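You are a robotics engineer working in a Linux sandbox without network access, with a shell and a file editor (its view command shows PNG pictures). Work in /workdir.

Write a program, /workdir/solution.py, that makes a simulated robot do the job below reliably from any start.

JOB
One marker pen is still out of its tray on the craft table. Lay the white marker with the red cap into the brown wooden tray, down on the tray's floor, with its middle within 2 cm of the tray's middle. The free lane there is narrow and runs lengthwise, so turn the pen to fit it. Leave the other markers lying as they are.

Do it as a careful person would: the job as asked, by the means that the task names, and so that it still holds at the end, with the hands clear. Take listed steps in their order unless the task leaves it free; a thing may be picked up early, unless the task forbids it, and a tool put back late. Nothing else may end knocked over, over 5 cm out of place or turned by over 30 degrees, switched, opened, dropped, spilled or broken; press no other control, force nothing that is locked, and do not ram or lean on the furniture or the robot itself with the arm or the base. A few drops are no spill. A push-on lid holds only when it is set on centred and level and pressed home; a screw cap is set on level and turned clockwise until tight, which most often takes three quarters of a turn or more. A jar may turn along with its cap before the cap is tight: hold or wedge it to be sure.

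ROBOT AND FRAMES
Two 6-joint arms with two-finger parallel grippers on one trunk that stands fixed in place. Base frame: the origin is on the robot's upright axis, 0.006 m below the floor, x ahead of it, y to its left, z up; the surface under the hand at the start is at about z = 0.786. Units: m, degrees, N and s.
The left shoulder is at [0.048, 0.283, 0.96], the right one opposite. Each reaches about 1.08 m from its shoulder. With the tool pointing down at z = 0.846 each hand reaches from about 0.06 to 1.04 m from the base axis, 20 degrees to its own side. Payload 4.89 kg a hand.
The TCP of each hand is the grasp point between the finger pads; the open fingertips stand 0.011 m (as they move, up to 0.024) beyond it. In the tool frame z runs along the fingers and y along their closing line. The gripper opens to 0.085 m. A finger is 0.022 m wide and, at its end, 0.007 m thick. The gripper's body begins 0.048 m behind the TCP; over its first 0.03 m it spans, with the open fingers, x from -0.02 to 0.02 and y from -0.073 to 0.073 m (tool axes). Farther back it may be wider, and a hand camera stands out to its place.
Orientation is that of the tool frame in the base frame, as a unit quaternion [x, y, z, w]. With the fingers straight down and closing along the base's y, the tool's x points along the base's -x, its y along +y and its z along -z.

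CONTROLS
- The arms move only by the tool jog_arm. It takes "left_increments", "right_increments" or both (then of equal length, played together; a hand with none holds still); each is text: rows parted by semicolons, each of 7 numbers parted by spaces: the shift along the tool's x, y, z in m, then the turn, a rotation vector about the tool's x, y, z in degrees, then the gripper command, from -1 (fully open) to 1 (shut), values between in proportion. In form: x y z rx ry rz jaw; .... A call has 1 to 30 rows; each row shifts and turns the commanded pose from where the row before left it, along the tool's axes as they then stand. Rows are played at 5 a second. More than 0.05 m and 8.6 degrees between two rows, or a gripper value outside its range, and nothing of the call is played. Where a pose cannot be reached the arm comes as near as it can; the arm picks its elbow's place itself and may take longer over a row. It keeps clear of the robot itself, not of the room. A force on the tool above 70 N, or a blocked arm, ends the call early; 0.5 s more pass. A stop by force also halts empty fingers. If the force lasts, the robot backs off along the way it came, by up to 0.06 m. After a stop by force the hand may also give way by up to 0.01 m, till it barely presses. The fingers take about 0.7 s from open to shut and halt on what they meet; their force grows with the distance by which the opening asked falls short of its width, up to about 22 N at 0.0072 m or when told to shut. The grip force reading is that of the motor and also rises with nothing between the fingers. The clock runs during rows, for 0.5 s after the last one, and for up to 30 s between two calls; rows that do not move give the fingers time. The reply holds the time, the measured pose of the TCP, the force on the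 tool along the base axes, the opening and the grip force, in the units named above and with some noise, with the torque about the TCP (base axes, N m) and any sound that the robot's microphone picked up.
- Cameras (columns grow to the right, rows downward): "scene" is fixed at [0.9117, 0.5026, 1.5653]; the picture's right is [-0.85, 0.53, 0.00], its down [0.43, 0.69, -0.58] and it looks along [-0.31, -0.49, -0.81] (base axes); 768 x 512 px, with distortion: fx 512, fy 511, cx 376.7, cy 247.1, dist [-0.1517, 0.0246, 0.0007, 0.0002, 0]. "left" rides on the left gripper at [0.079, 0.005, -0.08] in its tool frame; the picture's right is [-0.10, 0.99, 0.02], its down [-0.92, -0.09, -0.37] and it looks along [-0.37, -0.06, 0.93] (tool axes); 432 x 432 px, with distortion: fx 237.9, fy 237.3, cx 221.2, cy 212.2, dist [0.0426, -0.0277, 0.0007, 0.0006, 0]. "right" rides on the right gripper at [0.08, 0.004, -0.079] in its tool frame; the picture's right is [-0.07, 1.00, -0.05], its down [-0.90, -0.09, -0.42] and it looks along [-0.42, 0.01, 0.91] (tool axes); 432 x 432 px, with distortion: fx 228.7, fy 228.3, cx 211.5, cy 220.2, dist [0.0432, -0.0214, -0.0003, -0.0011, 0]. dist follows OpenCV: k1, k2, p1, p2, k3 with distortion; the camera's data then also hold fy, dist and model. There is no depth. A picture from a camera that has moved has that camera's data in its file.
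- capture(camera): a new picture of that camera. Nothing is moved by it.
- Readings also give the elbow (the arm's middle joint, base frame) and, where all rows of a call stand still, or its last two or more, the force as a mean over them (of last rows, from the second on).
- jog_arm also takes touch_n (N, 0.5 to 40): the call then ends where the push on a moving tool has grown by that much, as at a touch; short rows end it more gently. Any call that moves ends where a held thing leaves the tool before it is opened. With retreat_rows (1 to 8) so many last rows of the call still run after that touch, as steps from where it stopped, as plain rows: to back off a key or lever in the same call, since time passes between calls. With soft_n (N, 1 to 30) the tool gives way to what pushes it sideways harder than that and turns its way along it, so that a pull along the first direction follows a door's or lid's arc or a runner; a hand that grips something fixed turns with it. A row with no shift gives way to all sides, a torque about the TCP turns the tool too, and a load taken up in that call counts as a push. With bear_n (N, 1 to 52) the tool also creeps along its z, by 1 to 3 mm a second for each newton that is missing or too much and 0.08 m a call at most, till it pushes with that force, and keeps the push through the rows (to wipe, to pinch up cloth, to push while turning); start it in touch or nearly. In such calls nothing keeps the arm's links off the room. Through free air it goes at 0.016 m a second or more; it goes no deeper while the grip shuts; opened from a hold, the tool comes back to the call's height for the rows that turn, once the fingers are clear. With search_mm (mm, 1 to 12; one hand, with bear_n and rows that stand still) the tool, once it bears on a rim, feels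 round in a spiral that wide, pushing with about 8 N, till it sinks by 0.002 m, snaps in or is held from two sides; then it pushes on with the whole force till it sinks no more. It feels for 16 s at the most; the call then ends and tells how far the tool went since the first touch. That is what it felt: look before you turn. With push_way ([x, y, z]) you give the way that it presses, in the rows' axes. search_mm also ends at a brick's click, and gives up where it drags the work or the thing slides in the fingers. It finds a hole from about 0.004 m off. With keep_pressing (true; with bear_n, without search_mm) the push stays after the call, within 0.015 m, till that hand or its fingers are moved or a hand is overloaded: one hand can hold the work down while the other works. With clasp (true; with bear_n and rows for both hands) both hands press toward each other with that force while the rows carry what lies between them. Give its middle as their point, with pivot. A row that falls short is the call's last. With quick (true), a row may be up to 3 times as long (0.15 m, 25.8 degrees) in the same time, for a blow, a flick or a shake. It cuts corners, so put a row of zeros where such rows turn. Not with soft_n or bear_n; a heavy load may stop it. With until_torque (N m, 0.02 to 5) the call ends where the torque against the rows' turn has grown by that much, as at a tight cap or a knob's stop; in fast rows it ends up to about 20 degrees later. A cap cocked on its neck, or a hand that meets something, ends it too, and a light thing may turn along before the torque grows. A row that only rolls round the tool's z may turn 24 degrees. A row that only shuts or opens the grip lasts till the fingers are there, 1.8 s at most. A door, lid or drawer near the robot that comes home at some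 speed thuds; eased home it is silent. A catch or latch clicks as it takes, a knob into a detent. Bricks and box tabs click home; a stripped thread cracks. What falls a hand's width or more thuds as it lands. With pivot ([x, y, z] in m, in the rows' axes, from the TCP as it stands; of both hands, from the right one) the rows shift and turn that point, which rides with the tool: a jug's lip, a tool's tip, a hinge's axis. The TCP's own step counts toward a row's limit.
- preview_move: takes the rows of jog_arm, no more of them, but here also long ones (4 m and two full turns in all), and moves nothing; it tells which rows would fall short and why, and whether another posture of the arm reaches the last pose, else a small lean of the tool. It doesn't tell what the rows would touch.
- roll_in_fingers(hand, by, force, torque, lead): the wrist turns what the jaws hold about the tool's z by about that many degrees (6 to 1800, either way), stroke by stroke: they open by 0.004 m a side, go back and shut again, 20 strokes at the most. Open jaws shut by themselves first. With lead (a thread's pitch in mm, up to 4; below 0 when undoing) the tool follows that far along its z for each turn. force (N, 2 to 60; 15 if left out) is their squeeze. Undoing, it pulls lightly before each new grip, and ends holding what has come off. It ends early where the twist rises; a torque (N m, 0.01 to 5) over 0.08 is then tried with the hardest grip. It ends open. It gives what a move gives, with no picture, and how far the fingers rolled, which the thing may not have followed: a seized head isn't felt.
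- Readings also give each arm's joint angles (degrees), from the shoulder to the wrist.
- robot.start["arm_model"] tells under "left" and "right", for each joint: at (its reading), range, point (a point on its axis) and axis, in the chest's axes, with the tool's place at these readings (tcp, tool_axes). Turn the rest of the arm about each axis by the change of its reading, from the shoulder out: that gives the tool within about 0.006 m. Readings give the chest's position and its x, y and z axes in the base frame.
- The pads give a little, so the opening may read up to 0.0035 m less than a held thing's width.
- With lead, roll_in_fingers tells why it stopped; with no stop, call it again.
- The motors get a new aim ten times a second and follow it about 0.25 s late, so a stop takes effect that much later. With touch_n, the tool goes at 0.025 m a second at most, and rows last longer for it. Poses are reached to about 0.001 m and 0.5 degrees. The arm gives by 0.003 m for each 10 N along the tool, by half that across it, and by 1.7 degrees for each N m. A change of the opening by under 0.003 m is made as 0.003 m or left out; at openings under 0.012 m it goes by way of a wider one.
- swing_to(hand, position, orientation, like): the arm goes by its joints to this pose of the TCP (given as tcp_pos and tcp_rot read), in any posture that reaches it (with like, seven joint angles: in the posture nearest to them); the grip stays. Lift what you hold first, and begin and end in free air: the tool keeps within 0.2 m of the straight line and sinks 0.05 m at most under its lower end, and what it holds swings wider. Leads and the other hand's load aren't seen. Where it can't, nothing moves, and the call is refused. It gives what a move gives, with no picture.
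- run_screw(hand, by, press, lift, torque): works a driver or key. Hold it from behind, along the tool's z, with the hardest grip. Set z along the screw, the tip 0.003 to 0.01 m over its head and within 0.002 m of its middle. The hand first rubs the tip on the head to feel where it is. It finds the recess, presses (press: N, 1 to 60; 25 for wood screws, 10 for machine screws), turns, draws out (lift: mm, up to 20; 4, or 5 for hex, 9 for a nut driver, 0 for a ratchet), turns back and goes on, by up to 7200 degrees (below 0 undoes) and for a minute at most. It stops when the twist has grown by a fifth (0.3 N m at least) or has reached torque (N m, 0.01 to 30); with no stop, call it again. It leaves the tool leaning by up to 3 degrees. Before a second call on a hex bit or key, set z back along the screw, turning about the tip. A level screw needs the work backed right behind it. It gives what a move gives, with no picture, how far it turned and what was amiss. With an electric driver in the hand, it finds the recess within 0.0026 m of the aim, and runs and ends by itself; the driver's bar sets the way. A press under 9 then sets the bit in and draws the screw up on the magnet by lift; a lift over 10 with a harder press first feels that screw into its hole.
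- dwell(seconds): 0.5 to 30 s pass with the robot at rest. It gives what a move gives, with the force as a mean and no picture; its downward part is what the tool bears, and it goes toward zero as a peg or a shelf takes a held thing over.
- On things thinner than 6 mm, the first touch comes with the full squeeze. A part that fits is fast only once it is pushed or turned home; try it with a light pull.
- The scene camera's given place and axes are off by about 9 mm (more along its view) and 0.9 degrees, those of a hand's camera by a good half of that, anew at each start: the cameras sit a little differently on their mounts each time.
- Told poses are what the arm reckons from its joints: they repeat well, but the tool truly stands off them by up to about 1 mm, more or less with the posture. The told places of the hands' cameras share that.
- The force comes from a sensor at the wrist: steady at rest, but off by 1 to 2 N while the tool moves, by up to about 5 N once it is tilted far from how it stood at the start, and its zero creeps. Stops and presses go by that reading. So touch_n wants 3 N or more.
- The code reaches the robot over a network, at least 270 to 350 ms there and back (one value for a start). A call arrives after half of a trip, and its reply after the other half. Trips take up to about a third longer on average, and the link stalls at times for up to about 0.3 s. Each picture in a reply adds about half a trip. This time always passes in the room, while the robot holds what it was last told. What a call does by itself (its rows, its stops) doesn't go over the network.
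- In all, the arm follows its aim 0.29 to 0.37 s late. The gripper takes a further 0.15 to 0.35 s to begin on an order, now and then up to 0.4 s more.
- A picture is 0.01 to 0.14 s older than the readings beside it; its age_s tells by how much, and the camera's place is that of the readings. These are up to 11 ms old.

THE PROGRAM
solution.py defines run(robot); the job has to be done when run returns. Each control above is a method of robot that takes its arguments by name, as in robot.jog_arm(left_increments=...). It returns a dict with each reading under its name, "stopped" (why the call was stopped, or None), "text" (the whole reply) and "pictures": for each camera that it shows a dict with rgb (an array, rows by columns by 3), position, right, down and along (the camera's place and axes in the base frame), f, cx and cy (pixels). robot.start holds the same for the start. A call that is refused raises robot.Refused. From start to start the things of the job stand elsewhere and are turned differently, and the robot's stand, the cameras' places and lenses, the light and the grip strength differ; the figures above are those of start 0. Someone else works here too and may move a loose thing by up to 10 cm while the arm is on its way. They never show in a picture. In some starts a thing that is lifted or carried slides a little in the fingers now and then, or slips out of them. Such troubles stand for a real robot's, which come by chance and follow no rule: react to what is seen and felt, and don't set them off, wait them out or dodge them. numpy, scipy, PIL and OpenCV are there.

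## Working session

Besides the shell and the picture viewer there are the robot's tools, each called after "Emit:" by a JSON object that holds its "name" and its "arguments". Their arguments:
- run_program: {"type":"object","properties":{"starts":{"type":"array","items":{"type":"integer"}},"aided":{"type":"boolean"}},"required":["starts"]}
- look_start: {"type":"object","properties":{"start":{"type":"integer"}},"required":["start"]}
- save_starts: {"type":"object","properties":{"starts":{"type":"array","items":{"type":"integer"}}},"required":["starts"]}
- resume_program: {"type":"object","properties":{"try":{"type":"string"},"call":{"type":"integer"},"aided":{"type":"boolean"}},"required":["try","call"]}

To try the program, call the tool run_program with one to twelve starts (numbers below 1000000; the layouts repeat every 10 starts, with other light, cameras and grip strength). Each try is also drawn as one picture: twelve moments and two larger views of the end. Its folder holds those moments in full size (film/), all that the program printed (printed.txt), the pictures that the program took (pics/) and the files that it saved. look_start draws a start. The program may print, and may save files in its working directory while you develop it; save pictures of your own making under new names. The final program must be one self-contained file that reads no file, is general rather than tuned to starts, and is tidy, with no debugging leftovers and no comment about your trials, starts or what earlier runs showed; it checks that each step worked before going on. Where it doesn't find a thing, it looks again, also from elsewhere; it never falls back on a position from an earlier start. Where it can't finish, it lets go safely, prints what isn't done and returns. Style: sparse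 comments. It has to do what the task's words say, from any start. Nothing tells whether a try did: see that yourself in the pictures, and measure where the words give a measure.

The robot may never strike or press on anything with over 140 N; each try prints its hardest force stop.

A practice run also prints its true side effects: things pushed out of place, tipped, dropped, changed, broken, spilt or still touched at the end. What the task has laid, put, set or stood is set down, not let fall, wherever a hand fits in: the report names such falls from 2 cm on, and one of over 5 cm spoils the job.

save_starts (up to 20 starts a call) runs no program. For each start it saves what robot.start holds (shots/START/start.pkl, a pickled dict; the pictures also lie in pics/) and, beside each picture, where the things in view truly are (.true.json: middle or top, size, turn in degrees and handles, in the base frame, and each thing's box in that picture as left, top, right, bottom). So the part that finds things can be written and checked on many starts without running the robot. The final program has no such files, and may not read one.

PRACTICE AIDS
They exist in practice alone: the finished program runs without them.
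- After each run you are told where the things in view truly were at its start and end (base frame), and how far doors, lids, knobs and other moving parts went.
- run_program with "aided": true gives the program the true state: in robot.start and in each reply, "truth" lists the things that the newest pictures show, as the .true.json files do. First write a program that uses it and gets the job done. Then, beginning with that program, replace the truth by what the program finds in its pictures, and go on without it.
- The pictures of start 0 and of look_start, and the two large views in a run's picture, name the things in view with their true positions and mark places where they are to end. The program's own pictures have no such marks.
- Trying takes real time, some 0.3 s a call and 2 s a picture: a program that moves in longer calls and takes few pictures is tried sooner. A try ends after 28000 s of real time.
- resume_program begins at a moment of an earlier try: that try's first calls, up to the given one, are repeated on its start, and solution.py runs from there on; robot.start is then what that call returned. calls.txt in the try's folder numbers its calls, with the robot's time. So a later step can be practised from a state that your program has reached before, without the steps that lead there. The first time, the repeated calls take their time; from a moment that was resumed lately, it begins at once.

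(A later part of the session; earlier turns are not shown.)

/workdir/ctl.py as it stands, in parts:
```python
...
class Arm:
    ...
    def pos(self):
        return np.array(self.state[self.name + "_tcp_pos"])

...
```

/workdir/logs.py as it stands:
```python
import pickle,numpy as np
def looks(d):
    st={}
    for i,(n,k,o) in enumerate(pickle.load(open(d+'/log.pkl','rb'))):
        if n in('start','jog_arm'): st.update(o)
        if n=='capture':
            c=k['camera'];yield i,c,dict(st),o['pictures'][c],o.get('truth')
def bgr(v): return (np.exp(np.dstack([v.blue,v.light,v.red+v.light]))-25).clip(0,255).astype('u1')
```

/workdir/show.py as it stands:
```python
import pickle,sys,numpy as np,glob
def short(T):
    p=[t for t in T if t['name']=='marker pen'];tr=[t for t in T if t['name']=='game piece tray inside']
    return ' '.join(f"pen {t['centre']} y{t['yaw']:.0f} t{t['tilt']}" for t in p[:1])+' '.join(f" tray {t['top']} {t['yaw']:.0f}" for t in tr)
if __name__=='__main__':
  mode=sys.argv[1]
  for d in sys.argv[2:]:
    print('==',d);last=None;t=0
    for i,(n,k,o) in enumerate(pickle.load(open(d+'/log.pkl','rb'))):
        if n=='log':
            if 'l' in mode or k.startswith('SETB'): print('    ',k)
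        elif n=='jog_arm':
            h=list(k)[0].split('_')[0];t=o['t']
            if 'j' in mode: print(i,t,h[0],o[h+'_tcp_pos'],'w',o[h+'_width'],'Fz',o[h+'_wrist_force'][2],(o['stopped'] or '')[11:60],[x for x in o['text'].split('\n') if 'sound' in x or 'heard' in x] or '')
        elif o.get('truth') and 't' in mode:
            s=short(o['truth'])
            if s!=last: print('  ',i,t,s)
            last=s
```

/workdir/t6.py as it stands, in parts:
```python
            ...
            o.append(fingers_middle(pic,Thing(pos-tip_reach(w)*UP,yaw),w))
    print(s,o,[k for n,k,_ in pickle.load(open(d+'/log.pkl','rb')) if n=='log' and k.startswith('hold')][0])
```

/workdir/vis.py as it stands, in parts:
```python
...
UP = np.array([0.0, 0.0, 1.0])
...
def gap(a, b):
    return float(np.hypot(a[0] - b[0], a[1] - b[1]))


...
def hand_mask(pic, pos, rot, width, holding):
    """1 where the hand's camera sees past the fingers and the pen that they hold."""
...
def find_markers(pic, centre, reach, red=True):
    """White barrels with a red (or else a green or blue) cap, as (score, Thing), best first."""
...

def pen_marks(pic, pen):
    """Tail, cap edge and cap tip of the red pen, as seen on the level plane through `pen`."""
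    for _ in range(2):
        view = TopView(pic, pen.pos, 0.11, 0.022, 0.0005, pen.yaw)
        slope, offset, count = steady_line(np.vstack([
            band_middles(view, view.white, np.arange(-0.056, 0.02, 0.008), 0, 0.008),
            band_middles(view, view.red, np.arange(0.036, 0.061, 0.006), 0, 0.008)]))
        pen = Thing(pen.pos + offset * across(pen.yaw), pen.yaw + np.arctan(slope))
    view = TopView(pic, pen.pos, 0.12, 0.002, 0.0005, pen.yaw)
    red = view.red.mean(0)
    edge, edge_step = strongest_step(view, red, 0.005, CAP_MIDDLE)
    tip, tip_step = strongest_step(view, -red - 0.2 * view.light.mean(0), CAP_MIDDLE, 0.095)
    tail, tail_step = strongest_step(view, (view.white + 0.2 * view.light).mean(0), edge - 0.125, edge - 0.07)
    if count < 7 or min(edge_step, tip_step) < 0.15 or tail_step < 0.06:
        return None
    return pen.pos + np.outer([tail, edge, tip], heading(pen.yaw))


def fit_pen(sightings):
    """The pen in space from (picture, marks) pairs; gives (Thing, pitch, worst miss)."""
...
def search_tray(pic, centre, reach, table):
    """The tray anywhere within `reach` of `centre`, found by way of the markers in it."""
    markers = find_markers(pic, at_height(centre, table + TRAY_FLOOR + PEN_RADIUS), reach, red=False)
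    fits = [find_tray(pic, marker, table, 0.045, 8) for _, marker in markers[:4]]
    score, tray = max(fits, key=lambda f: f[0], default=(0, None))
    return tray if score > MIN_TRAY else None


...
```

Emit:
{"name": "run_program", "arguments": {"starts": [32,33,34,35,36,37,38,39], "aided": true}}

```text
start 32: the program ran to its end; ended at 56 s after 35 calls; force stops 0; side effects: none; picture: runs/010_start32/film.png
truly, at the start (base frame, m): marker pen middle [0.767, -0.666, 0.796], turned 156.0 degrees; game piece tray inside top [0.736, -0.375, 0.793], turned -149.0 degrees; marker pen middle [0.708, -0.392, 0.8], turned 121.0 degrees; marker pen middle [0.764, -0.358, 0.8], turned 121.0 degrees; plywood door sign middle [0.659, 0.191, 0.795], turned -84.0 degrees; coaster with a transfer middle [0.823, 0.169, 0.791], turned -81.0 degrees; badge blank with its print middle [0.879, -0.074, 0.792], turned 123.0 degrees; badge blank with its print middle [0.888, 0.005, 0.792], turned 152.0 degrees; badge blank with its print middle [0.876, 0.075, 0.792], turned 177.0 degrees
truly, at the end (base frame, m): marker pen middle [0.736, -0.373, 0.8], turned 121.0 degrees; game piece tray inside top [0.736, -0.375, 0.793], turned -149.0 degrees; marker pen middle [0.708, -0.392, 0.8], turned 121.0 degrees; marker pen middle [0.764, -0.358, 0.8], turned 121.0 degrees; game piece tray middle [0.736, -0.375, 0.799], turned -149.0 degrees; dish of pink paint middle [0.891, -0.35, 0.802], turned 138.0 degrees; paint dauber middle [0.892, -0.485, 0.832], turned 90.0 degrees; ticket in a laminating pouch middle [0.877, -0.204, 0.79], turned -176.0 degrees; badge blank with its print middle [0.879, -0.074, 0.792], turned 123.0 degrees; label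 maker power switch middle [0.902, -0.709, 0.831], slid to 0.0 (shut 0.0, open 0.014); label maker q key middle [0.867, -0.741, 0.828], slid to -0.0 (shut 0.0, open 0.003); label maker w key middle [0.881, -0.753, 0.828], slid to -0.0 (shut 0.0, open 0.003); label maker a key middle [0.861, -0.763, 0.828], slid to -0.0 (shut 0.0, open 0.003); badge blank with its print middle [0.888, 0.005, 0.792], turned 152.0 degrees; label maker e key middle [0.895, -0.764, 0.828], slid to -0.0 (shut 0.0, open 0.003); label maker s key middle [0.874, -0.775, 0.828], slid to -0.0 (shut 0.0, open 0.003)
truly, parts that move: label maker power switch slides from 0 (shut) to 14 (open) mm: 0 at the start, 0 to 0 on the way, 0 at the end; label maker q key slides from 0 (shut) to 3 (open) mm: -0 at the start, -0 to -0 on the way, -0 at the end; label maker w key slides from 0 (shut) to 3 (open) mm: -0 at the start, -0 to -0 on the way, -0 at the end; label maker a key slides from 0 (shut) to 3 (open) mm: -0 at the start, -0 to -0 on the way, -0 at the end; label maker e key slides from 0 (shut) to 3 (open) mm: -0 at the start, -0 to -0 on the way, -0 at the end; label maker s key slides from 0 (shut) to 3 (open) mm: -0 at the start, -0 to -0 on the way, -0 at the end; label maker z key slides from 0 (shut) to 3 (open) mm: -0 at the start, -0 to -0 on the way, -0 at the end; label maker r key slides from 0 (shut) to 3 (open) mm: -0 at the start, -0 to -0 on the way, -0 at the end
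Done: the red marker lies in the tray's free lane.

start 33: the program ran to its end; ended at 101 s after 54 calls; force stops 0; side effects: none; picture: runs/010_start33/film.png
truly, at the start (base frame, m): marker pen middle [0.365, -0.153, 0.784], turned 140.0 degrees; game piece tray inside top [0.469, 0.16, 0.781], turned 134.0 degrees; marker pen middle [0.446, 0.184, 0.788], turned 44.0 degrees; marker pen middle [0.492, 0.136, 0.788], turned 44.0 degrees; label maker power switch middle [0.69, -0.38, 0.819], slid to 0.0 (shut 0.0, open 0.014); label maker q key middle [0.644, -0.369, 0.816], slid to -0.0 (shut 0.0, open 0.003); label maker w key middle [0.642, -0.386, 0.816], slid to -0.0 (shut 0.0, open 0.003); label maker a key middle [0.623, -0.375, 0.816], slid to -0.0 (shut 0.0, open 0.003); label maker s key middle [0.621, -0.393, 0.816], slid to -0.0 (shut 0.0, open 0.003); label maker e key middle [0.64, -0.404, 0.816], slid to -0.0 (shut 0.0, open 0.003); label maker z key middle [0.601, -0.382, 0.816], slid to -0.0 (shut 0.0, open 0.003); label maker d key middle [0.619, -0.411, 0.816], slid to -0.0 (shut 0.0, open 0.003); label maker x key middle [0.599, -0.4, 0.816], slid to -0.0 (shut 0.0, open 0.003); label maker r key middle [0.638, -0.422, 0.816], slid to -0.0 (shut 0.0, open 0.003); label maker f key middle [0.617, -0.429, 0.816], slid to -0.0 (shut 0.0, open 0.003); label maker c key middle [0.597, -0.418, 0.816], slid to -0.0 (shut 0.0, open 0.003)
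truly, at the end (base frame, m): marker pen middle [0.467, 0.158, 0.788], turned -137.0 degrees; game piece tray inside top [0.469, 0.16, 0.781], turned 134.0 degrees; marker pen middle [0.446, 0.184, 0.788], turned 44.0 degrees; marker pen middle [0.492, 0.136, 0.788], turned 44.0 degrees; game piece tray middle [0.469, 0.16, 0.787], turned 134.0 degrees; ticket in a laminating pouch middle [0.656, 0.122, 0.777], turned 174.0 degrees; badge blank with its print middle [0.687, 0.26, 0.779], turned 114.0 degrees; dish of pink paint middle [0.59, -0.06, 0.789], turned 138.0 degrees; badge blank with its print middle [0.708, 0.336, 0.779], turned 142.0 degrees; label maker print button middle [0.564, -0.491, 0.816], slid to -0.0 (shut 0.0, open 0.003); yarn ball middle [0.549, -0.701, 0.812], turned 19.0 degrees; badge blank with its print middle [0.7, 0.409, 0.779], turned 164.0 degrees; label maker m key middle [0.589, -0.489, 0.816], slid to -0.0 (shut 0.0, open 0.003); label maker l key middle [0.607, -0.518, 0.816], slid to -0.0 (shut 0.0, open 0.003); label maker n key middle [0.591, -0.471, 0.816], slid to -0.0 (shut 0.0, open 0.003); label maker k key middle [0.609, -0.5, 0.816], slid to -0.0 (shut 0.0, open 0.003)
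truly, parts that move: label maker power switch slides from 0 (shut) to 14 (open) mm: 0 at the start, 0 to 0 on the way, 0 at the end; label maker q key slides from 0 (shut) to 3 (open) mm: -0 at the start, -0 to -0 on the way, -0 at the end; label maker w key slides from 0 (shut) to 3 (open) mm: -0 at the start, -0 to -0 on the way, -0 at the end; label maker a key slides from 0 (shut) to 3 (open) mm: -0 at the start, -0 to -0 on the way, -0 at the end; label maker s key slides from 0 (shut) to 3 (open) mm: -0 at the start, -0 to -0 on the way, -0 at the end; label maker e key slides from 0 (shut) to 3 (open) mm: -0 at the start, -0 to -0 on the way, -0 at the end; label maker z key slides from 0 (shut) to 3 (open) mm: -0 at the start, -0 to -0 on the way, -0 at the end; label maker d key slides from 0 (shut) to 3 (open) mm: -0 at the start, -0 to -0 on the way, -0 at the end
Setback: the marker is not where it was measured.
Done: the red marker lies in the tray's free lane.

start 34: the program ran to its end; ended at 59 s after 35 calls; force stops 0; side effects: none; picture: runs/010_start34/film.png
truly, at the start (base frame, m): marker pen middle [0.38, -0.146, 0.796], turned 144.0 degrees; game piece tray inside top [0.358, 0.158, 0.793], turned 33.0 degrees; marker pen middle [0.385, 0.176, 0.8], turned -57.0 degrees; marker pen middle [0.33, 0.14, 0.8], turned -57.0 degrees; laminator inlet roller middle [0.775, 0.169, 0.828], slid to -0.0 (shut 0.0, open 0.003); label maker power switch middle [0.626, -0.336, 0.831], slid to 0.0 (shut 0.0, open 0.014); laminator middle [0.802, 0.169, 0.832], turned -90.0 degrees; badge press ram middle [0.753, 0.449, 0.914], slid to -0.0 (shut 0.0, open 0.064); photo printer print button middle [0.806, -0.211, 0.878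], slid to -0.0 (shut 0.0, open 0.003); badge blank with its print middle [0.548, 0.292, 0.792], turned 121.0 degrees; instant camera power switch middle [0.892, -0.367, 0.891], slid to 0.0 (shut 0.0, open 0.014); label maker w key middle [0.579, -0.348, 0.828], slid to -0.0 (shut 0.0, open 0.003); label maker e key middle [0.578, -0.366, 0.828], slid to -0.0 (shut 0.0, open 0.003); label maker q key middle [0.579, -0.33, 0.828], slid to -0.0 (shut 0.0, open 0.003); label maker r key middle [0.578, -0.384, 0.828], slid to -0.0 (shut 0.0, open 0.003); label maker t key middle [0.578, -0.402, 0.828], slid to -0.0 (shut 0.0, open 0.003)
truly, at the end (base frame, m): marker pen middle [0.358, 0.157, 0.8], turned 123.0 degrees; game piece tray inside top [0.358, 0.158, 0.793], turned 33.0 degrees; marker pen middle [0.385, 0.176, 0.8], turned -57.0 degrees; marker pen middle [0.33, 0.14, 0.8], turned -57.0 degrees; game piece tray middle [0.358, 0.158, 0.799], turned 33.0 degrees; ticket in a laminating pouch middle [0.537, 0.16, 0.79], turned 180.0 degrees; badge blank with its print middle [0.548, 0.292, 0.792], turned 121.0 degrees; dish of pink paint middle [0.551, -0.046, 0.802], turned 80.0 degrees; badge blank with its print middle [0.543, 0.377, 0.792], turned 150.0 degrees; yarn ball middle [0.52, -0.67, 0.825], turned 25.0 degrees; label maker print button middle [0.512, -0.46, 0.828], slid to -0.0 (shut 0.0, open 0.003); label maker m key middle [0.536, -0.455, 0.828], slid to -0.0 (shut 0.0, open 0.003); label maker l key middle [0.557, -0.483, 0.828], slid to -0.0 (shut 0.0, open 0.003); label maker n key middle [0.536, -0.437, 0.828], slid to -0.0 (shut 0.0, open 0.003); label maker k key middle [0.557, -0.465, 0.828], slid to -0.0 (shut 0.0, open 0.003); label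 maker p key middle [0.578, -0.492, 0.828], slid to -0.0 (shut 0.0, open 0.003)
truly, parts that move: laminator inlet roller slides from 0 (shut) to 3 (open) mm: -0 at the start, -0 to -0 on the way, -0 at the end; label maker power switch slides from 0 (shut) to 14 (open) mm: 0 at the start, 0 to 0 on the way, 0 at the end; badge press ram slides from 0 (shut) to 64 (open) mm: -0 at the start, -0 to -0 on the way, -0 at the end; photo printer print button slides from 0 (shut) to 3 (open) mm: -0 at the start, -0 to -0 on the way, -0 at the end; instant camera power switch slides from 0 (shut) to 14 (open) mm: 0 at the start, 0 to 0 on the way, 0 at the end; label maker w key slides from 0 (shut) to 3 (open) mm: -0 at the start, -0 to -0 on the way, -0 at the end; label maker e key slides from 0 (shut) to 3 (open) mm: -0 at the start, -0 to -0 on the way, -0 at the end; label maker q key slides from 0 (shut) to 3 (open) mm: -0 at the start, -0 to -0 on the way, -0 at the end
Setback: the marker is not where it was measured.
Done: the red marker lies in the tray's free lane.

start 35: the program ran to its end; ended at 77 s after 47 calls; force stops 0; side effects: none; picture: runs/010_start35/film.png
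truly, at the start (base frame, m): marker pen middle [0.345, -0.216, 0.794], turned 142.0 degrees; game piece tray inside top [0.41, 0.236, 0.791], turned -81.0 degrees; marker pen middle [0.415, 0.203, 0.798], turned -171.0 degrees; marker pen middle [0.404, 0.268, 0.798], turned -171.0 degrees; paint dauber middle [0.581, -0.218, 0.83], turned 85.0 degrees; badge blank with its print middle [0.637, 0.211, 0.79], turned 108.0 degrees; game piece tray middle [0.41, 0.236, 0.797], turned -81.0 degrees; badge blank with its print middle [0.646, 0.286, 0.79], turned 144.0 degrees; dish of pink paint middle [0.6, -0.109, 0.8], turned 85.0 degrees; ticket in a laminating pouch middle [0.604, 0.062, 0.788], turned -174.0 degrees; label maker q key middle [0.623, -0.421, 0.826], slid to -0.0 (shut 0.0, open 0.003); label maker a key middle [0.602, -0.429, 0.826], slid to -0.0 (shut 0.0, open 0.003); label maker z key middle [0.58, -0.436, 0.826], slid to -0.0 (shut 0.0, open 0.003); badge blank with its print middle [0.665, 0.356, 0.79], turned 165.0 degrees; label maker w key middle [0.622, -0.439, 0.826], slid to -0.0 (shut 0.0, open 0.003); label maker s key middle [0.6, -0.446, 0.826], slid to -0.0 (shut 0.0, open 0.003)
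truly, at the end (base frame, m): marker pen middle [0.406, 0.234, 0.798], turned -170.0 degrees; game piece tray inside top [0.41, 0.236, 0.791], turned -81.0 degrees; marker pen middle [0.415, 0.203, 0.798], turned -171.0 degrees; marker pen middle [0.404, 0.268, 0.798], turned -171.0 degrees; game piece tray middle [0.41, 0.236, 0.797], turned -81.0 degrees; plywood door sign middle [0.451, 0.456, 0.793], turned -128.0 degrees; badge blank with its print middle [0.637, 0.211, 0.79], turned 108.0 degrees; badge blank with its print middle [0.646, 0.286, 0.79], turned 144.0 degrees; ticket in a laminating pouch middle [0.604, 0.062, 0.788], turned -174.0 degrees; badge blank with its print middle [0.665, 0.356, 0.79], turned 165.0 degrees; label maker print button middle [0.547, -0.547, 0.826], slid to -0.0 (shut 0.0, open 0.003); label maker m key middle [0.572, -0.543, 0.826], slid to -0.0 (shut 0.0, open 0.003); label maker n key middle [0.573, -0.526, 0.826], slid to -0.0 (shut 0.0, open 0.003); coaster with a transfer middle [0.624, 0.46, 0.789], turned -92.0 degrees; label maker clear button middle [0.553, -0.467, 0.826], slid to -0.0 (shut 0.0, open 0.003); label maker b key middle [0.574, -0.508, 0.826], slid to -0.0 (shut 0.0, open 0.003)
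truly, parts that move: label maker q key slides from 0 (shut) to 3 (open) mm: -0 at the start, -0 to -0 on the way, -0 at the end; label maker a key slides from 0 (shut) to 3 (open) mm: -0 at the start, -0 to -0 on the way, -0 at the end; label maker z key slides from 0 (shut) to 3 (open) mm: -0 at the start, -0 to -0 on the way, -0 at the end; label maker w key slides from 0 (shut) to 3 (open) mm: -0 at the start, -0 to -0 on the way, -0 at the end; label maker s key slides from 0 (shut) to 3 (open) mm: -0 at the start, -0 to -0 on the way, -0 at the end; label maker clear button slides from 0 (shut) to 3 (open) mm: -0 at the start, -0 to -0 on the way, -0 at the end; label maker b key slides from 0 (shut) to 3 (open) mm: -0 at the start, -0 to -0 on the way, -0 at the end; label maker v key slides from 0 (shut) to 3 (open) mm: -0 at the start, -0 to -0 on the way, -0 at the end
Setback: the marker is not where it was measured.
Setback: the marker slipped out of the fingers.
Done: the red marker lies in the tray's free lane.

start 36: the program ran to its end; ended at 70 s after 40 calls; force stops 0; side effects: none; picture: runs/010_start36/film.png
truly, at the start (base frame, m): marker pen middle [0.398, -0.261, 0.795], turned 141.0 degrees; game piece tray inside top [0.339, -0.076, 0.792], turned 131.0 degrees; marker pen middle [0.317, -0.05, 0.799], turned 41.0 degrees; marker pen middle [0.36, -0.1, 0.799], turned 41.0 degrees; knitting mill yarn guide middle [0.636, -0.727, 0.97], slid to 0.0 (shut 0.0, open 0.014); paint dauber middle [0.493, -0.103, 0.831], turned 120.0 degrees; yarn ball middle [0.496, -0.558, 0.823], turned 75.0 degrees; label maker p key middle [0.558, -0.447, 0.827], slid to -0.0 (shut 0.0, open 0.003); label maker l key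 middle [0.538, -0.435, 0.827], slid to -0.0 (shut 0.0, open 0.003); label maker o key middle [0.56, -0.429, 0.827], slid to -0.0 (shut 0.0, open 0.003); label maker k key middle [0.54, -0.418, 0.827], slid to -0.0 (shut 0.0, open 0.003); label maker i key middle [0.562, -0.411, 0.827], slid to -0.0 (shut 0.0, open 0.003); label maker m key middle [0.52, -0.406, 0.827], slid to -0.0 (shut 0.0, open 0.003); label maker j key middle [0.542, -0.4, 0.827], slid to -0.0 (shut 0.0, open 0.003); label maker print button middle [0.496, -0.409, 0.827], slid to -0.0 (shut 0.0, open 0.003); dish of pink paint middle [0.51, 0.077, 0.801], turned 72.0 degrees
truly, at the end (base frame, m): marker pen middle [0.339, -0.076, 0.799], turned -140.0 degrees; game piece tray inside top [0.339, -0.076, 0.792], turned 131.0 degrees; marker pen middle [0.317, -0.05, 0.799], turned 41.0 degrees; marker pen middle [0.362, -0.101, 0.799], turned 40.0 degrees; game piece tray middle [0.339, -0.076, 0.798], turned 131.0 degrees; paint dauber middle [0.493, -0.103, 0.831], turned 120.0 degrees; dish of pink paint middle [0.51, 0.077, 0.801], turned 72.0 degrees; plywood door sign middle [0.337, 0.647, 0.794], turned -90.0 degrees; label maker z key middle [0.531, -0.299, 0.827], slid to -0.0 (shut 0.0, open 0.003); label maker clear button middle [0.504, -0.329, 0.827], slid to -0.0 (shut 0.0, open 0.003); label maker a key middle [0.553, -0.292, 0.827], slid to -0.0 (shut 0.0, open 0.003); label maker x key middle [0.53, -0.317, 0.827], slid to -0.0 (shut 0.0, open 0.003); label maker q key middle [0.575, -0.286, 0.827], slid to -0.0 (shut 0.0, open 0.003); label maker s key middle [0.551, -0.31, 0.827], slid to -0.0 (shut 0.0, open 0.003); coaster with a transfer middle [0.497, 0.606, 0.79],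 turned -88.0 degrees; label maker c key middle [0.528, -0.335, 0.827], slid to -0.0 (shut 0.0, open 0.003)
truly, parts that move: knitting mill yarn guide slides from 0 (shut) to 14 (open) mm: 0 at the start, 0 to 0 on the way, 0 at the end; label maker p key slides from 0 (shut) to 3 (open) mm: -0 at the start, -0 to -0 on the way, -0 at the end; label maker l key slides from 0 (shut) to 3 (open) mm: -0 at the start, -0 to -0 on the way, -0 at the end; label maker o key slides from 0 (shut) to 3 (open) mm: -0 at the start, -0 to -0 on the way, -0 at the end; label maker k key slides from 0 (shut) to 3 (open) mm: -0 at the start, -0 to -0 on the way, -0 at the end; label maker i key slides from 0 (shut) to 3 (open) mm: -0 at the start, -0 to -0 on the way, -0 at the end; label maker m key slides from 0 (shut) to 3 (open) mm: -0 at the start, -0 to -0 on the way, -0 at the end; label maker j key slides from 0 (shut) to 3 (open) mm: -0 at the start, -0 to -0 on the way, -0 at the end
Done: the red marker lies in the tray's free lane.

start 37: the program ran to its end; ended at 88 s after 52 calls; force stops 0; side effects: none; picture: runs/010_start37/film.png
truly, at the start (base frame, m): marker pen middle [0.381, -0.309, 0.797], turned 145.0 degrees; game piece tray inside top [0.358, 0.016, 0.794], turned 101.0 degrees; marker pen middle [0.352, 0.049, 0.801], turned 11.0 degrees; marker pen middle [0.365, -0.016, 0.801], turned 11.0 degrees; knitting mill yarn guide middle [0.617, -0.716, 0.972], slid to 0.0 (shut 0.0, open 0.014); yarn ball middle [0.425, -0.59, 0.825], turned 56.0 degrees; laminator mode dial middle [0.792, 0.125, 0.883], turned to 0.0 degrees (shut 0.0, open 120.0); dish of pink paint middle [0.549, 0.097, 0.802], turned 73.0 degrees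; label maker p key middle [0.56, -0.436, 0.828], slid to -0.0 (shut 0.0, open 0.003); label maker l key middle [0.539, -0.428, 0.828], slid to -0.0 (shut 0.0, open 0.003); label maker o key middle [0.559, -0.418, 0.828], slid to -0.0 (shut 0.0, open 0.003); label maker k key middle [0.538, -0.41, 0.828], slid to -0.0 (shut 0.0, open 0.003); photo printer power switch middle [0.795, -0.033, 0.882], slid to 0.0 (shut 0.0, open 0.014); rubber stamp middle [0.472, -0.717, 0.826], turned -92.0 degrees; label maker print button middle [0.492, -0.409, 0.828], slid to -0.0 (shut 0.0, open 0.003); label maker m key middle [0.516, -0.403, 0.828], slid to -0.0 (shut 0.0, open 0.003)
truly, at the end (base frame, m): marker pen middle [0.36, 0.017, 0.801], turned -169.0 degrees; game piece tray inside top [0.358, 0.016, 0.794], turned 101.0 degrees; marker pen middle [0.352, 0.049, 0.801], turned 11.0 degrees; marker pen middle [0.365, -0.016, 0.801], turned 11.0 degrees; game piece tray middle [0.358, 0.016, 0.8], turned 101.0 degrees; paint dauber middle [0.524, -0.118, 0.832], turned 56.0 degrees; dish of pink paint middle [0.549, 0.097, 0.802], turned 73.0 degrees; ticket in a laminating pouch middle [0.486, 0.223, 0.79], turned 165.0 degrees; plywood door sign middle [0.369, 0.668, 0.796], turned -92.0 degrees; label maker z key middle [0.509, -0.295, 0.828], slid to -0.0 (shut 0.0, open 0.003); label maker a key middle [0.529, -0.285, 0.828], slid to -0.0 (shut 0.0, open 0.003); label maker q key middle [0.55, -0.274, 0.828], slid to -0.0 (shut 0.0, open 0.003); badge blank with its print middle [0.559, 0.52, 0.792], turned 170.0 degrees; label maker s key middle [0.531, -0.302, 0.828], slid to -0.0 (shut 0.0, open 0.003); label maker x key middle [0.51, -0.313, 0.828], slid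 to -0.0 (shut 0.0, open 0.003); label maker w key middle [0.551, -0.292, 0.828], slid to -0.0 (shut 0.0, open 0.003)
truly, parts that move: knitting mill yarn guide slides from 0 (shut) to 14 (open) mm: 0 at the start, 0 to 0 on the way, 0 at the end; laminator mode dial turns from 0 (shut) to 120 (open) degrees: 0 at the start, 0 to 0 on the way, 0 at the end; label maker p key slides from 0 (shut) to 3 (open) mm: -0 at the start, -0 to -0 on the way, -0 at the end; label maker l key slides from 0 (shut) to 3 (open) mm: -0 at the start, -0 to -0 on the way, -0 at the end; label maker o key slides from 0 (shut) to 3 (open) mm: -0 at the start, -0 to -0 on the way, -0 at the end; label maker k key slides from 0 (shut) to 3 (open) mm: -0 at the start, -0 to -0 on the way, -0 at the end; photo printer power switch slides from 0 (shut) to 14 (open) mm: 0 at the start, 0 to 0 on the way, 0 at the end; label maker print button slides from 0 (shut) to 3 (open) mm: -0 at the start, -0 to -0 on the way, -0 at the end
Setback: the marker is not where it was measured.
Done: the red marker lies in the tray's free lane.

start 38: the program ran to its end; ended at 94 s after 53 calls; force stops 0; side effects: none; picture: runs/010_start38/film.png
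truly, at the start (base frame, m): marker pen middle [0.567, -0.178, 0.781], turned 156.0 degrees; game piece tray inside top [0.586, 0.178, 0.778], turned -177.0 degrees; marker pen middle [0.553, 0.176, 0.785], turned 93.0 degrees; marker pen middle [0.618, 0.18, 0.785], turned 93.0 degrees; label maker print button middle [0.752, -0.376, 0.812], slid to -0.0 (shut 0.0, open 0.003); label maker clear button middle [0.743, -0.296, 0.812], slid to -0.0 (shut 0.0, open 0.003); label maker n key middle [0.773, -0.35, 0.812], slid to -0.0 (shut 0.0, open 0.003); label maker m key middle [0.775, -0.368, 0.812], slid to -0.0 (shut 0.0, open 0.003); label maker b key middle [0.771, -0.333, 0.812], slid to -0.0 (shut 0.0, open 0.003); label maker v key middle [0.769, -0.315, 0.812], slid to -0.0 (shut 0.0, open 0.003); label maker c key middle [0.767, -0.297, 0.812], slid to -0.0 (shut 0.0, open 0.003); label maker j key middle [0.795, -0.357, 0.812], slid to -0.0 (shut 0.0, open 0.003); label maker h key middle [0.793, -0.339, 0.812], slid to -0.0 (shut 0.0, open 0.003); label maker k key middle [0.797, -0.375, 0.812], slid to -0.0 (shut 0.0, open 0.003); label maker g key middle [0.791, -0.321, 0.812], slid to -0.0 (shut 0.0, open 0.003); label maker x key middle [0.765, -0.279, 0.812], slid to -0.0 (shut 0.0, open 0.003)
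truly, at the end (base frame, m): marker pen middle [0.586, 0.177, 0.785], turned 94.0 degrees; game piece tray inside top [0.586, 0.178, 0.778], turned -177.0 degrees; marker pen middle [0.553, 0.176, 0.785], turned 93.0 degrees; marker pen middle [0.619, 0.18, 0.785], turned 93.0 degrees; game piece tray middle [0.586, 0.178, 0.784], turned -177.0 degrees; ticket in a laminating pouch middle [0.706, 0.243, 0.774], turned -174.0 degrees; dish of pink paint middle [0.731, 0.003, 0.786], turned 146.0 degrees; badge blank with its print middle [0.712, 0.381, 0.776], turned 118.0 degrees; paint dauber middle [0.696, -0.083, 0.816], turned 147.0 degrees; badge blank with its print middle [0.685, 0.461, 0.776], turned 147.0 degrees; laminator inlet roller middle [0.941, 0.279, 0.812], slid to -0.0 (shut 0.0, open 0.003); laminator mode dial middle [0.975, 0.177, 0.867], turned to 0.0 degrees (shut 0.0, open 120.0); laminator middle [0.968, 0.282, 0.816], turned -84.0 degrees; gift card middle [0.627, -0.722, 0.774], turned -86.0 degrees
truly, parts that move: label maker print button slides from 0 (shut) to 3 (open) mm: -0 at the start, -0 to -0 on the way, -0 at the end; label maker clear button slides from 0 (shut) to 3 (open) mm: -0 at the start, -0 to -0 on the way, -0 at the end; label maker n key slides from 0 (shut) to 3 (open) mm: -0 at the start, -0 to -0 on the way, -0 at the end; label maker m key slides from 0 (shut) to 3 (open) mm: -0 at the start, -0 to -0 on the way, -0 at the end; label maker b key slides from 0 (shut) to 3 (open) mm: -0 at the start, -0 to -0 on the way, -0 at the end; label maker v key slides from 0 (shut) to 3 (open) mm: -0 at the start, -0 to -0 on the way, -0 at the end; label maker c key slides from 0 (shut) to 3 (open) mm: -0 at the start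, -0 to -0 on the way, -0 at the end; label maker j key slides from 0 (shut) to 3 (open) mm: -0 at the start, -0 to -0 on the way, -0 at the end
Setback: the marker is not where it was measured.
Done: the red marker lies in the tray's free lane.

start 39: the program ran to its end; ended at 90 s after 48 calls; force stops 0; side effects: none; picture: runs/010_start39/film.png
truly, at the start (base frame, m): marker pen middle [0.331, -0.181, 0.789], turned 138.0 degrees; game piece tray inside top [0.46, 0.205, 0.786], turned 176.0 degrees; marker pen middle [0.427, 0.207, 0.793], turned 86.0 degrees; marker pen middle [0.493, 0.203, 0.793], turned 86.0 degrees; badge blank with its print middle [0.637, 0.232, 0.784], turned 112.0 degrees; badge blank with its print middle [0.648, 0.309, 0.784], turned 145.0 degrees; badge blank with its print middle [0.647, 0.381, 0.784], turned 168.0 degrees; label maker q key middle [0.634, -0.399, 0.82], slid to -0.0 (shut 0.0, open 0.003); label maker power switch middle [0.68, -0.407, 0.824], slid to 0.0 (shut 0.0, open 0.014); label maker a key middle [0.612, -0.407, 0.82], slid to -0.0 (shut 0.0, open 0.003); label maker w key middle [0.633, -0.417, 0.82], slid to -0.0 (shut 0.0, open 0.003); badge press ram middle [0.846, 0.37, 0.906], slid to -0.0 (shut 0.0, open 0.064); label maker z key middle [0.591, -0.415, 0.82], slid to -0.0 (shut 0.0, open 0.003); label maker s key middle [0.611, -0.425, 0.82], slid to -0.0 (shut 0.0, open 0.003); label maker e key middle [0.632, -0.435, 0.82], slid to -0.0 (shut 0.0, open 0.003); label maker x key middle [0.59, -0.433, 0.82], slid to -0.0 (shut 0.0, open 0.003)
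truly, at the end (base frame, m): marker pen middle [0.461, 0.209, 0.793], turned 86.0 degrees; game piece tray inside top [0.46, 0.205, 0.786], turned 176.0 degrees; marker pen middle [0.427, 0.207, 0.793], turned 86.0 degrees; marker pen middle [0.493, 0.203, 0.793], turned 86.0 degrees; game piece tray middle [0.46, 0.205, 0.792], turned 176.0 degrees; badge blank with its print middle [0.637, 0.232, 0.784], turned 112.0 degrees; ticket in a laminating pouch middle [0.616, 0.092, 0.782], turned 177.0 degrees; badge blank with its print middle [0.648, 0.309, 0.784], turned 145.0 degrees; badge blank with its print middle [0.647, 0.381, 0.784], turned 168.0 degrees; dish of pink paint middle [0.554, -0.051, 0.794], turned 145.0 degrees; label maker print button middle [0.561, -0.526, 0.82], slid to -0.0 (shut 0.0, open 0.003); coaster with a transfer middle [0.612, 0.483, 0.784], turned -90.0 degrees; plywood door sign middle [0.437, 0.529, 0.788], turned -121.0 degrees; label maker m key middle [0.585, -0.522, 0.82], slid to -0.0 (shut 0.0, open 0.003); label maker n key middle [0.586, -0.504, 0.82], slid to -0.0 (shut 0.0, open 0.003); label maker clear button middle [0.565, -0.446, 0.82], slid to -0.0 (shut 0.0, open 0.003)
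truly, parts that move: label maker q key slides from 0 (shut) to 3 (open) mm: -0 at the start, -0 to -0 on the way, -0 at the end; label maker power switch slides from 0 (shut) to 14 (open) mm: 0 at the start, 0 to 0 on the way, 0 at the end; label maker a key slides from 0 (shut) to 3 (open) mm: -0 at the start, -0 to -0 on the way, -0 at the end; label maker w key slides from 0 (shut) to 3 (open) mm: -0 at the start, -0 to -0 on the way, -0 at the end; badge press ram slides from 0 (shut) to 64 (open) mm: -0 at the start, -0 to -0 on the way, -0 at the end; label maker z key slides from 0 (shut) to 3 (open) mm: -0 at the start, -0 to -0 on the way, -0 at the end; label maker s key slides from 0 (shut) to 3 (open) mm: -0 at the start, -0 to -0 on the way, -0 at the end; label maker e key slides from 0 (shut) to 3 (open) mm: -0 at the start, -0 to -0 on the way, -0 at the end
Done: the red marker lies in the tray's free lane.
```

```bash
cd /workdir && for s in 34 35 36 37 38 39; do echo == $s; python show.py lt runs/010_start$s | sed 's/ tray \[.*//; s/  */ /g' | grep -v "^ survey\|fingers [-0-9N]\|^ tray\|^ hold\|^ lane\|^ touch" | cut -c1-60 | tr '\n' '|' ; echo; done
```

```text
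== 34
== runs/010_start34| 0 0 pen [0.38, -0.146, 0.796] y144 t0| measure [ 0.3785 -0.1486 0.7957] 143.8 0.0109 0.0007| 11 14.8 pen [0.336, -0.176, 0.796] y143 t0| SETBACK the marker is not where it was measured| measure [ 0.3345 -0.178 0.7957] 142.8 0.0091 0.0009| 27 32.0 pen [0.336, -0.176, 0.797] y143 t0| carry 0.0000 -4.5217| -------- SCRAMBLED ('mislead', 0.05, 0.08, 15)| 34 39.1 pen [0.448, 0.163, 0.834] y138 t0| 40 42.4 pen [0.352, 0.163, 0.834] y124 t0| down True [ 0.0003 -0.0004 0.0001]| 51 56.0 pen [0.358, 0.157, 0.8] y123 t0| measure [0.3576 0.156 0.8008] 123.3 0.0039 0.0008|
== 35
== runs/010_start35| 0 0 pen [0.345, -0.216, 0.794] y142 t0| measure [ 0.3401 -0.2129 0.8068] 142.5 0.0065 0.0007| 11 13.9 pen [0.376, -0.302, 0.794] y142 t0| SETBACK the marker is not where it was measured| measure [ 0.3711 -0.2999 0.8065] 142.3 0.0072 0.0005| 27 33.4 pen [0.376, -0.301, 0.794] y142 t0| carry 0.0607 46.7037| SETBACK the marker slipped out of the fingers| 36 40.5 pen [0.38, -0.281, 0.794] y149 t0| measure [ 0.3743 -0.2789 0.7949] 148.7 0.0130 0.0006| carry 0.0630 40.3238| 53 61.4 pen [0.401, 0.237, 0.831] y-171 t0| down True [ 0.0003 -0.0006 0.0012]| 64 74.3 pen [0.406, 0.234, 0.798] y-170 t0| measure [0.4012 0.2325 0.7993] -170.3 0.0096 0.0007|
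== 36
== runs/010_start36| 0 0 pen [0.398, -0.261, 0.795] y141 t0| measure [ 0.401 -0.2677 0.7964] 141.1 -0.0047 0.0007| 18 24.8 pen [0.397, -0.262, 0.795] y141 t0| carry 0.0331 -49.7090| -------- SCRAMBLED ('drop', 0.02, 0.0, 50)| 28 35.5 pen [0.358, -0.05, 0.814] y91 t2| measure [ 0.3566 -0.0569 0.8142] 91.0 0.0218 0.0007| 36 44.1 pen [0.358, -0.05, 0.814] y92 t2| 39 46.5 pen [0.358, -0.05, 0.814] y91 t1| carry 0.0812 130.5274| 45 53.4 pen [0.325, -0.092, 0.837] y-139 t1| down True [-0.0005 -0.0007 0.0029]| 56 67.6 pen [0.339, -0.076, 0.799] y-140 t0| measure [ 0.3432 -0.0731 0.8014] -140.3 0.0103 0.0008|
== 37
== runs/010_start37| 0 0 pen [0.381, -0.309, 0.797] y145 t0| measure [ 0.3777 -0.316 0.8051] 144.7 0.0071 0.0009| 12 17.7 pen [0.362, -0.225, 0.797] y144 t0| SETBACK the marker is not where it was measured| measure [ 0.3597 -0.2335 0.8033] 144.3 -0.0065 0.0009| 28 35.5 pen [0.363, -0.225, 0.797] y145 t0| carry 0.0400 46.8847| 34 41.0 pen [0.35, 0.014, 0.833] y-169 t0| down True [-0.0006 -0.0006 0.0167]| -------- SCRAMBLED ('lane', 0.05, 0, 0)| 46 57.0 pen [0.409, 0.025, 0.81] y-169 t8| measure [0.4103 0.0239 0.812 ] -169.2 -0.1324 0.0005| carry 0.0509 0.4783| 63 71.9 pen [0.35, 0.014, 0.844] y-169 t8| down True [-0.0005 0.0002 0.0109]| 74 85.3 pen [0.36, 0.017, 0.801] y-169 t0| measure [0.3614 0.0158 0.8028] -169.0 0.0039 0.0005|
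== 38
== runs/010_start38| 0 0 pen [0.567, -0.178, 0.781] y156 t0| measure [ 0.5654 -0.1786 0.7836] 156.7 0.0052 0.0005| 19 25.0 pen [0.567, -0.178, 0.781] y157 t0| carry 0.0330 15.9567| down True [0.001 0.0002 0.0163]| -------- SCRAMBLED ('lay', 0, 0.1, 80)| 33 43.3 pen [0.483, 0.165, 0.793] y167 t10| measure [0.4815 0.1652 0.7933] 167.3 -0.1769 0.0007| SETBACK the marker is not where it was measured| measure [0.4813 0.1653 0.7936] 167.3 -0.1860 0.0010| 56 71.1 pen [0.483, 0.164, 0.793] y167 t10| carry 0.0420 -74.0281| 62 77.3 pen [0.583, 0.182, 0.835] y94 t10| down True [-0.0007 -0.0001 0.0127]| 73 91.5 pen [0.586, 0.177, 0.785] y94 t0| measure [0.5849 0.1776 0.7839] 94.2 -0.0031 0.0006|
== 39
== runs/010_start39| 0 0 pen [0.331, -0.181, 0.789] y138 t0| -------- SCRAMBLED ('relay', 0.6)| measure [ 0.332 -0.1757 0.7919] 138.2 0.0038 0.0003| aside [ 0.3725 -0.0367 0.7819] 137.7 0.1566| carry 0.0767 -0.3728| down True [-0.0004 0.0003 -0.0001]| 37 54.9 pen [0.375, -0.039, 0.789] y138 t0| measure [ 0.3786 -0.0403 0.7901] 137.7 -0.0012 0.0006| 49 67.7 pen [0.374, -0.039, 0.789] y138 t0| carry 0.0731 -50.6944| 55 73.5 pen [0.465, 0.215, 0.826] y87 t1| down True [ 0.0001 -0.0006 -0.0002]| 66 86.9 pen [0.461, 0.209, 0.793] y86 t0| measure [0.4619 0.2052 0.7939] 86.2 0.0172 0.0007|
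```

```bash
cd /workdir && cat > t7.py <<'E'
import glob,sys
from multiprocessing import Pool
from vis import *
from logs import looks
def prep(cam,st,pic):
    pic=dict(pic); rot=Rotation.from_quat(st[cam+'_tcp_rot'])
    pic['clear']=hand_mask(pic,np.array(st[cam+'_tcp_pos']),rot,st[cam+'_width'],False); return pic
def one(d):
    L=[x for x in looks(d) if x[1]!='scene']
    i,cam,st,pic,T=L[0]; pic=prep(cam,st,pic)
    tr=[t for t in T if t['name']=='game piece tray inside'][0]; table=tr['top'][2]-0.004
    out=[]
    for dz in (-0.035,-0.025,-0.015,0,0.015,0.025,0.035):
        t=search_tray(pic,np.array(tr['top']),0.25,table+dz)
        out.append(-1 if t is None else round(gap(t.pos,tr['top'])*1000))
    o2=[]
    for dz in (-0.035,-0.02,0.02,0.035):
        S=[]
        for i,cam,st,pic,T in L[1:3]:
            pic=prep(cam,st,pic); p=np.array([t for t in T if t['name']=='marker pen'][0]['centre'])
            f=find_markers(pic,p+dz*UP,0.15); m=pen_marks(pic,f[0][1]) if f else None
            if m is not None: S.append((pic,m))
        o2.append(round(1000*(fit_pen(S)[0].pos[2]-p[2])) if len(S)==2 else None)
    return d[-7:],out,o2
if __name__=='__main__':
    ds=sorted(glob.glob('runs/007_*')+glob.glob('runs/009_*')+glob.glob('runs/010_start3[3-9]'))
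    with Pool(8) as P:
        for r in P.map(one,ds): print(*r)
E
OMP_NUM_THREADS=1 python t7.py; python - <<'E'
from t7 import *
for i,cam,st,pic,T in looks('runs/010_start38'):
    if 33<=i<=56:
        pic=prep(cam,st,pic); p=np.array([0.4815,0.1652,0.7933])
        f=find_markers(pic,p,0.12); m=pen_marks(pic,f[0][1]) if f else None
        print(i,st[cam+'_tcp_pos'],st[cam+'_width'],[round(x[0],2) for x in f[:2]],m is not None and fit_pen([(pic,m)])[0].pos.round(4))
E
```

```text
_start0 [11, 7, 7, 4, 4, -1, -1] [-5, -4, -5, -5]
start10 [14, 4, 5, 3, 3, 5, -1] [4, 4, 4, 4]
start11 [11, 10, 6, 7, 11, 11, 11] [0, -1, 0, 0]
start12 [25, 10, 6, 7, 8, 13, -1] [0, 0, 0, 0]
start13 [9, 10, 4, 4, 3, -1, -1] [-4, -3, -4, -4]
start15 [21, 12, 14, 4, 4, 7, -1] [4, 3, 4, 4]
start17 [8, 3, 4, 4, 5, -1, -1] [-8, -8, -8, -8]
start19 [19, 17, 11, 8, 5, 7, -1] [-1, -1, -1, -1]
start44 [8, 11, 9, 4, 7, 15, 13] [-2, -2, -1, -1]
start57 [19, 10, 7, 5, 6, -1, -1] [0, 0, 0, 0]
start21 [1, 8, 7, 6, 4, 20, -1] [6, 6, 7, 7]
start23 [11, 2, 8, 4, 8, 9, -1] [9, 9, 9, 10]
start25 [26, 22, 13, 8, 7, 9, -1] [5, 5, 5, 5]
start26 [18, 6, 7, 7, 6, 5, -1] [4, 4, 3, 3]
start27 [3, 6, 5, 5, 32, -1, -1] [-10, -10, -10, -10]
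start28 [18, 14, 11, 11, 8, 12, 17] [7, 6, 7, 7]
start29 [19, 7, 3, 8, 12, 16, -1] [4, 5, 4, 3]
start33 [12, 6, 14, 9, 10, 11, -1] [6, 5, 5, 6]
start34 [10, 9, 6, 2, 10, 17, 17] [0, 0, -1, 0]
start35 [24, 20, 17, 5, 10, 8, 9] [13, 13, 13, 13]
start36 [17, 11, 6, 5, 6, -1, -1] [2, 1, 2, 2]
start37 [5, 9, 6, 7, 9, 11, -1] [8, 8, 8, 8]
start38 [7, 8, 6, 3, 8, 11, 19] [3, 3, 2, 3]
start39 [14, 19, 16, 6, 8, 6, -1] [3, 3, 3, 4]
33 [0.492, 0.2221, 0.9428] 0.0852 [0.41] [0.4815 0.1638 0.7951]
35 [0.4894, 0.1607, 0.8988] 0.0852 [0.42] [0.4811 0.1645 0.7944]
39 [0.4819, 0.1651, 0.8403] 0.0416 [0.44] [0.4812 0.1648 0.7944]
41 [0.4812, 0.166, 0.8057] 0.0416 [0.46] False
45 [0.5006, 0.2124, 0.9425] 0.0852 [0.4] [0.4809 0.1643 0.7962]
47 [0.4867, 0.1639, 0.8993] 0.0852 [0.39] [0.4813 0.1644 0.7937]
51 [0.4813, 0.1659, 0.8403] 0.042 [0.44] [0.4817 0.1648 0.7944]
53 [0.4817, 0.165, 0.8055] 0.042 [0.46] False
56 [0.4816, 0.165, 0.8055] 0.0132 [0.27] False
```

```bash
cd /workdir && cat > t8.py <<'E'
import inspect,vis
from t7 import *
src=inspect.getsource(vis.pen_marks).replace("    if count < 7","    return count,edge_step,tip_step,tail_step\n    if count < 7").replace("def pen_marks","def margins")
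exec(src)
def one(d):
    R=[]
    for i,cam,st,pic,T in looks(d):
        if cam=='scene' or st[cam+'_width']<0.02: continue
        ps=[t for t in T if t['name']=='marker pen']
        if not ps: continue
        p=np.array(ps[0]['centre']); tcp=np.array(st[cam+'_tcp_pos'])
        if gap(p,tcp)>0.07: continue
        pic=prep(cam,st,pic); f=find_markers(pic,p,0.05)
        h=tcp[2]-p[2]
        if h<0.07 and gap(p,tcp)>0.04: continue
        R.append((d[5:],i,round(h,3),round(f[0][0],2) if f else 0,*(np.round(margins(pic,f[0][1]),2) if f else (0,0,0,0))))
    return R
if __name__=='__main__':
    ds=sorted(glob.glob('runs/00[79]_*')+glob.glob('runs/01*'))
    ds=[d for d in ds if glob.glob(d+'/log.pkl')]
    with Pool(8) as P: R=sum(P.map(one,ds),[])
    for lo,hi in((0,0.03),(0.03,0.07),(0.07,0.14),(0.14,0.3)):
        S=[r for r in R if lo<r[2]<=hi]; A=np.array([r[3:] for r in S])
        print(lo,hi,len(S),'min',A.min(0),'5%',np.percentile(A,5,0).round(2),'med',np.median(A,0))
        for r in S:
            if r[3]<0.28 or r[4]<9 or min(r[5:7])<0.25 or r[7]<0.12: print('   ',*r)
E
OMP_NUM_THREADS=1 python t8.py
```

```text
0 0.03 50 min [ 0.38 12.    0.62  0.38  0.  ] 5% [ 0.41 12.45  0.73  0.4   0.06] med [ 0.47  15.     0.895  0.56   0.54 ]
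    009_start27 45 0.009 0.38 15.0 0.9 0.39 0.01
    010_start38 41 0.013 0.46 15.0 0.81 0.38 0.0
    010_start38 53 0.012 0.46 15.0 0.81 0.38 0.01
0.03 0.07 50 min [ 0.42 13.    0.67  0.38  0.48] 5% [ 0.43 15.    0.74  0.4   0.5 ] med [ 0.47 15.    0.88  0.53  0.62]
0.07 0.14 84 min [ 0.33 14.    0.59  0.32  0.48] 5% [ 0.41 14.    0.71  0.39  0.57] med [ 0.46  15.     0.835  0.495  0.74 ]
0.14 0.3 80 min [ 0.33 14.    0.6   0.34  0.44] 5% [ 0.39 14.95  0.67  0.37  0.59] med [ 0.45  15.     0.83   0.485  0.735]
```

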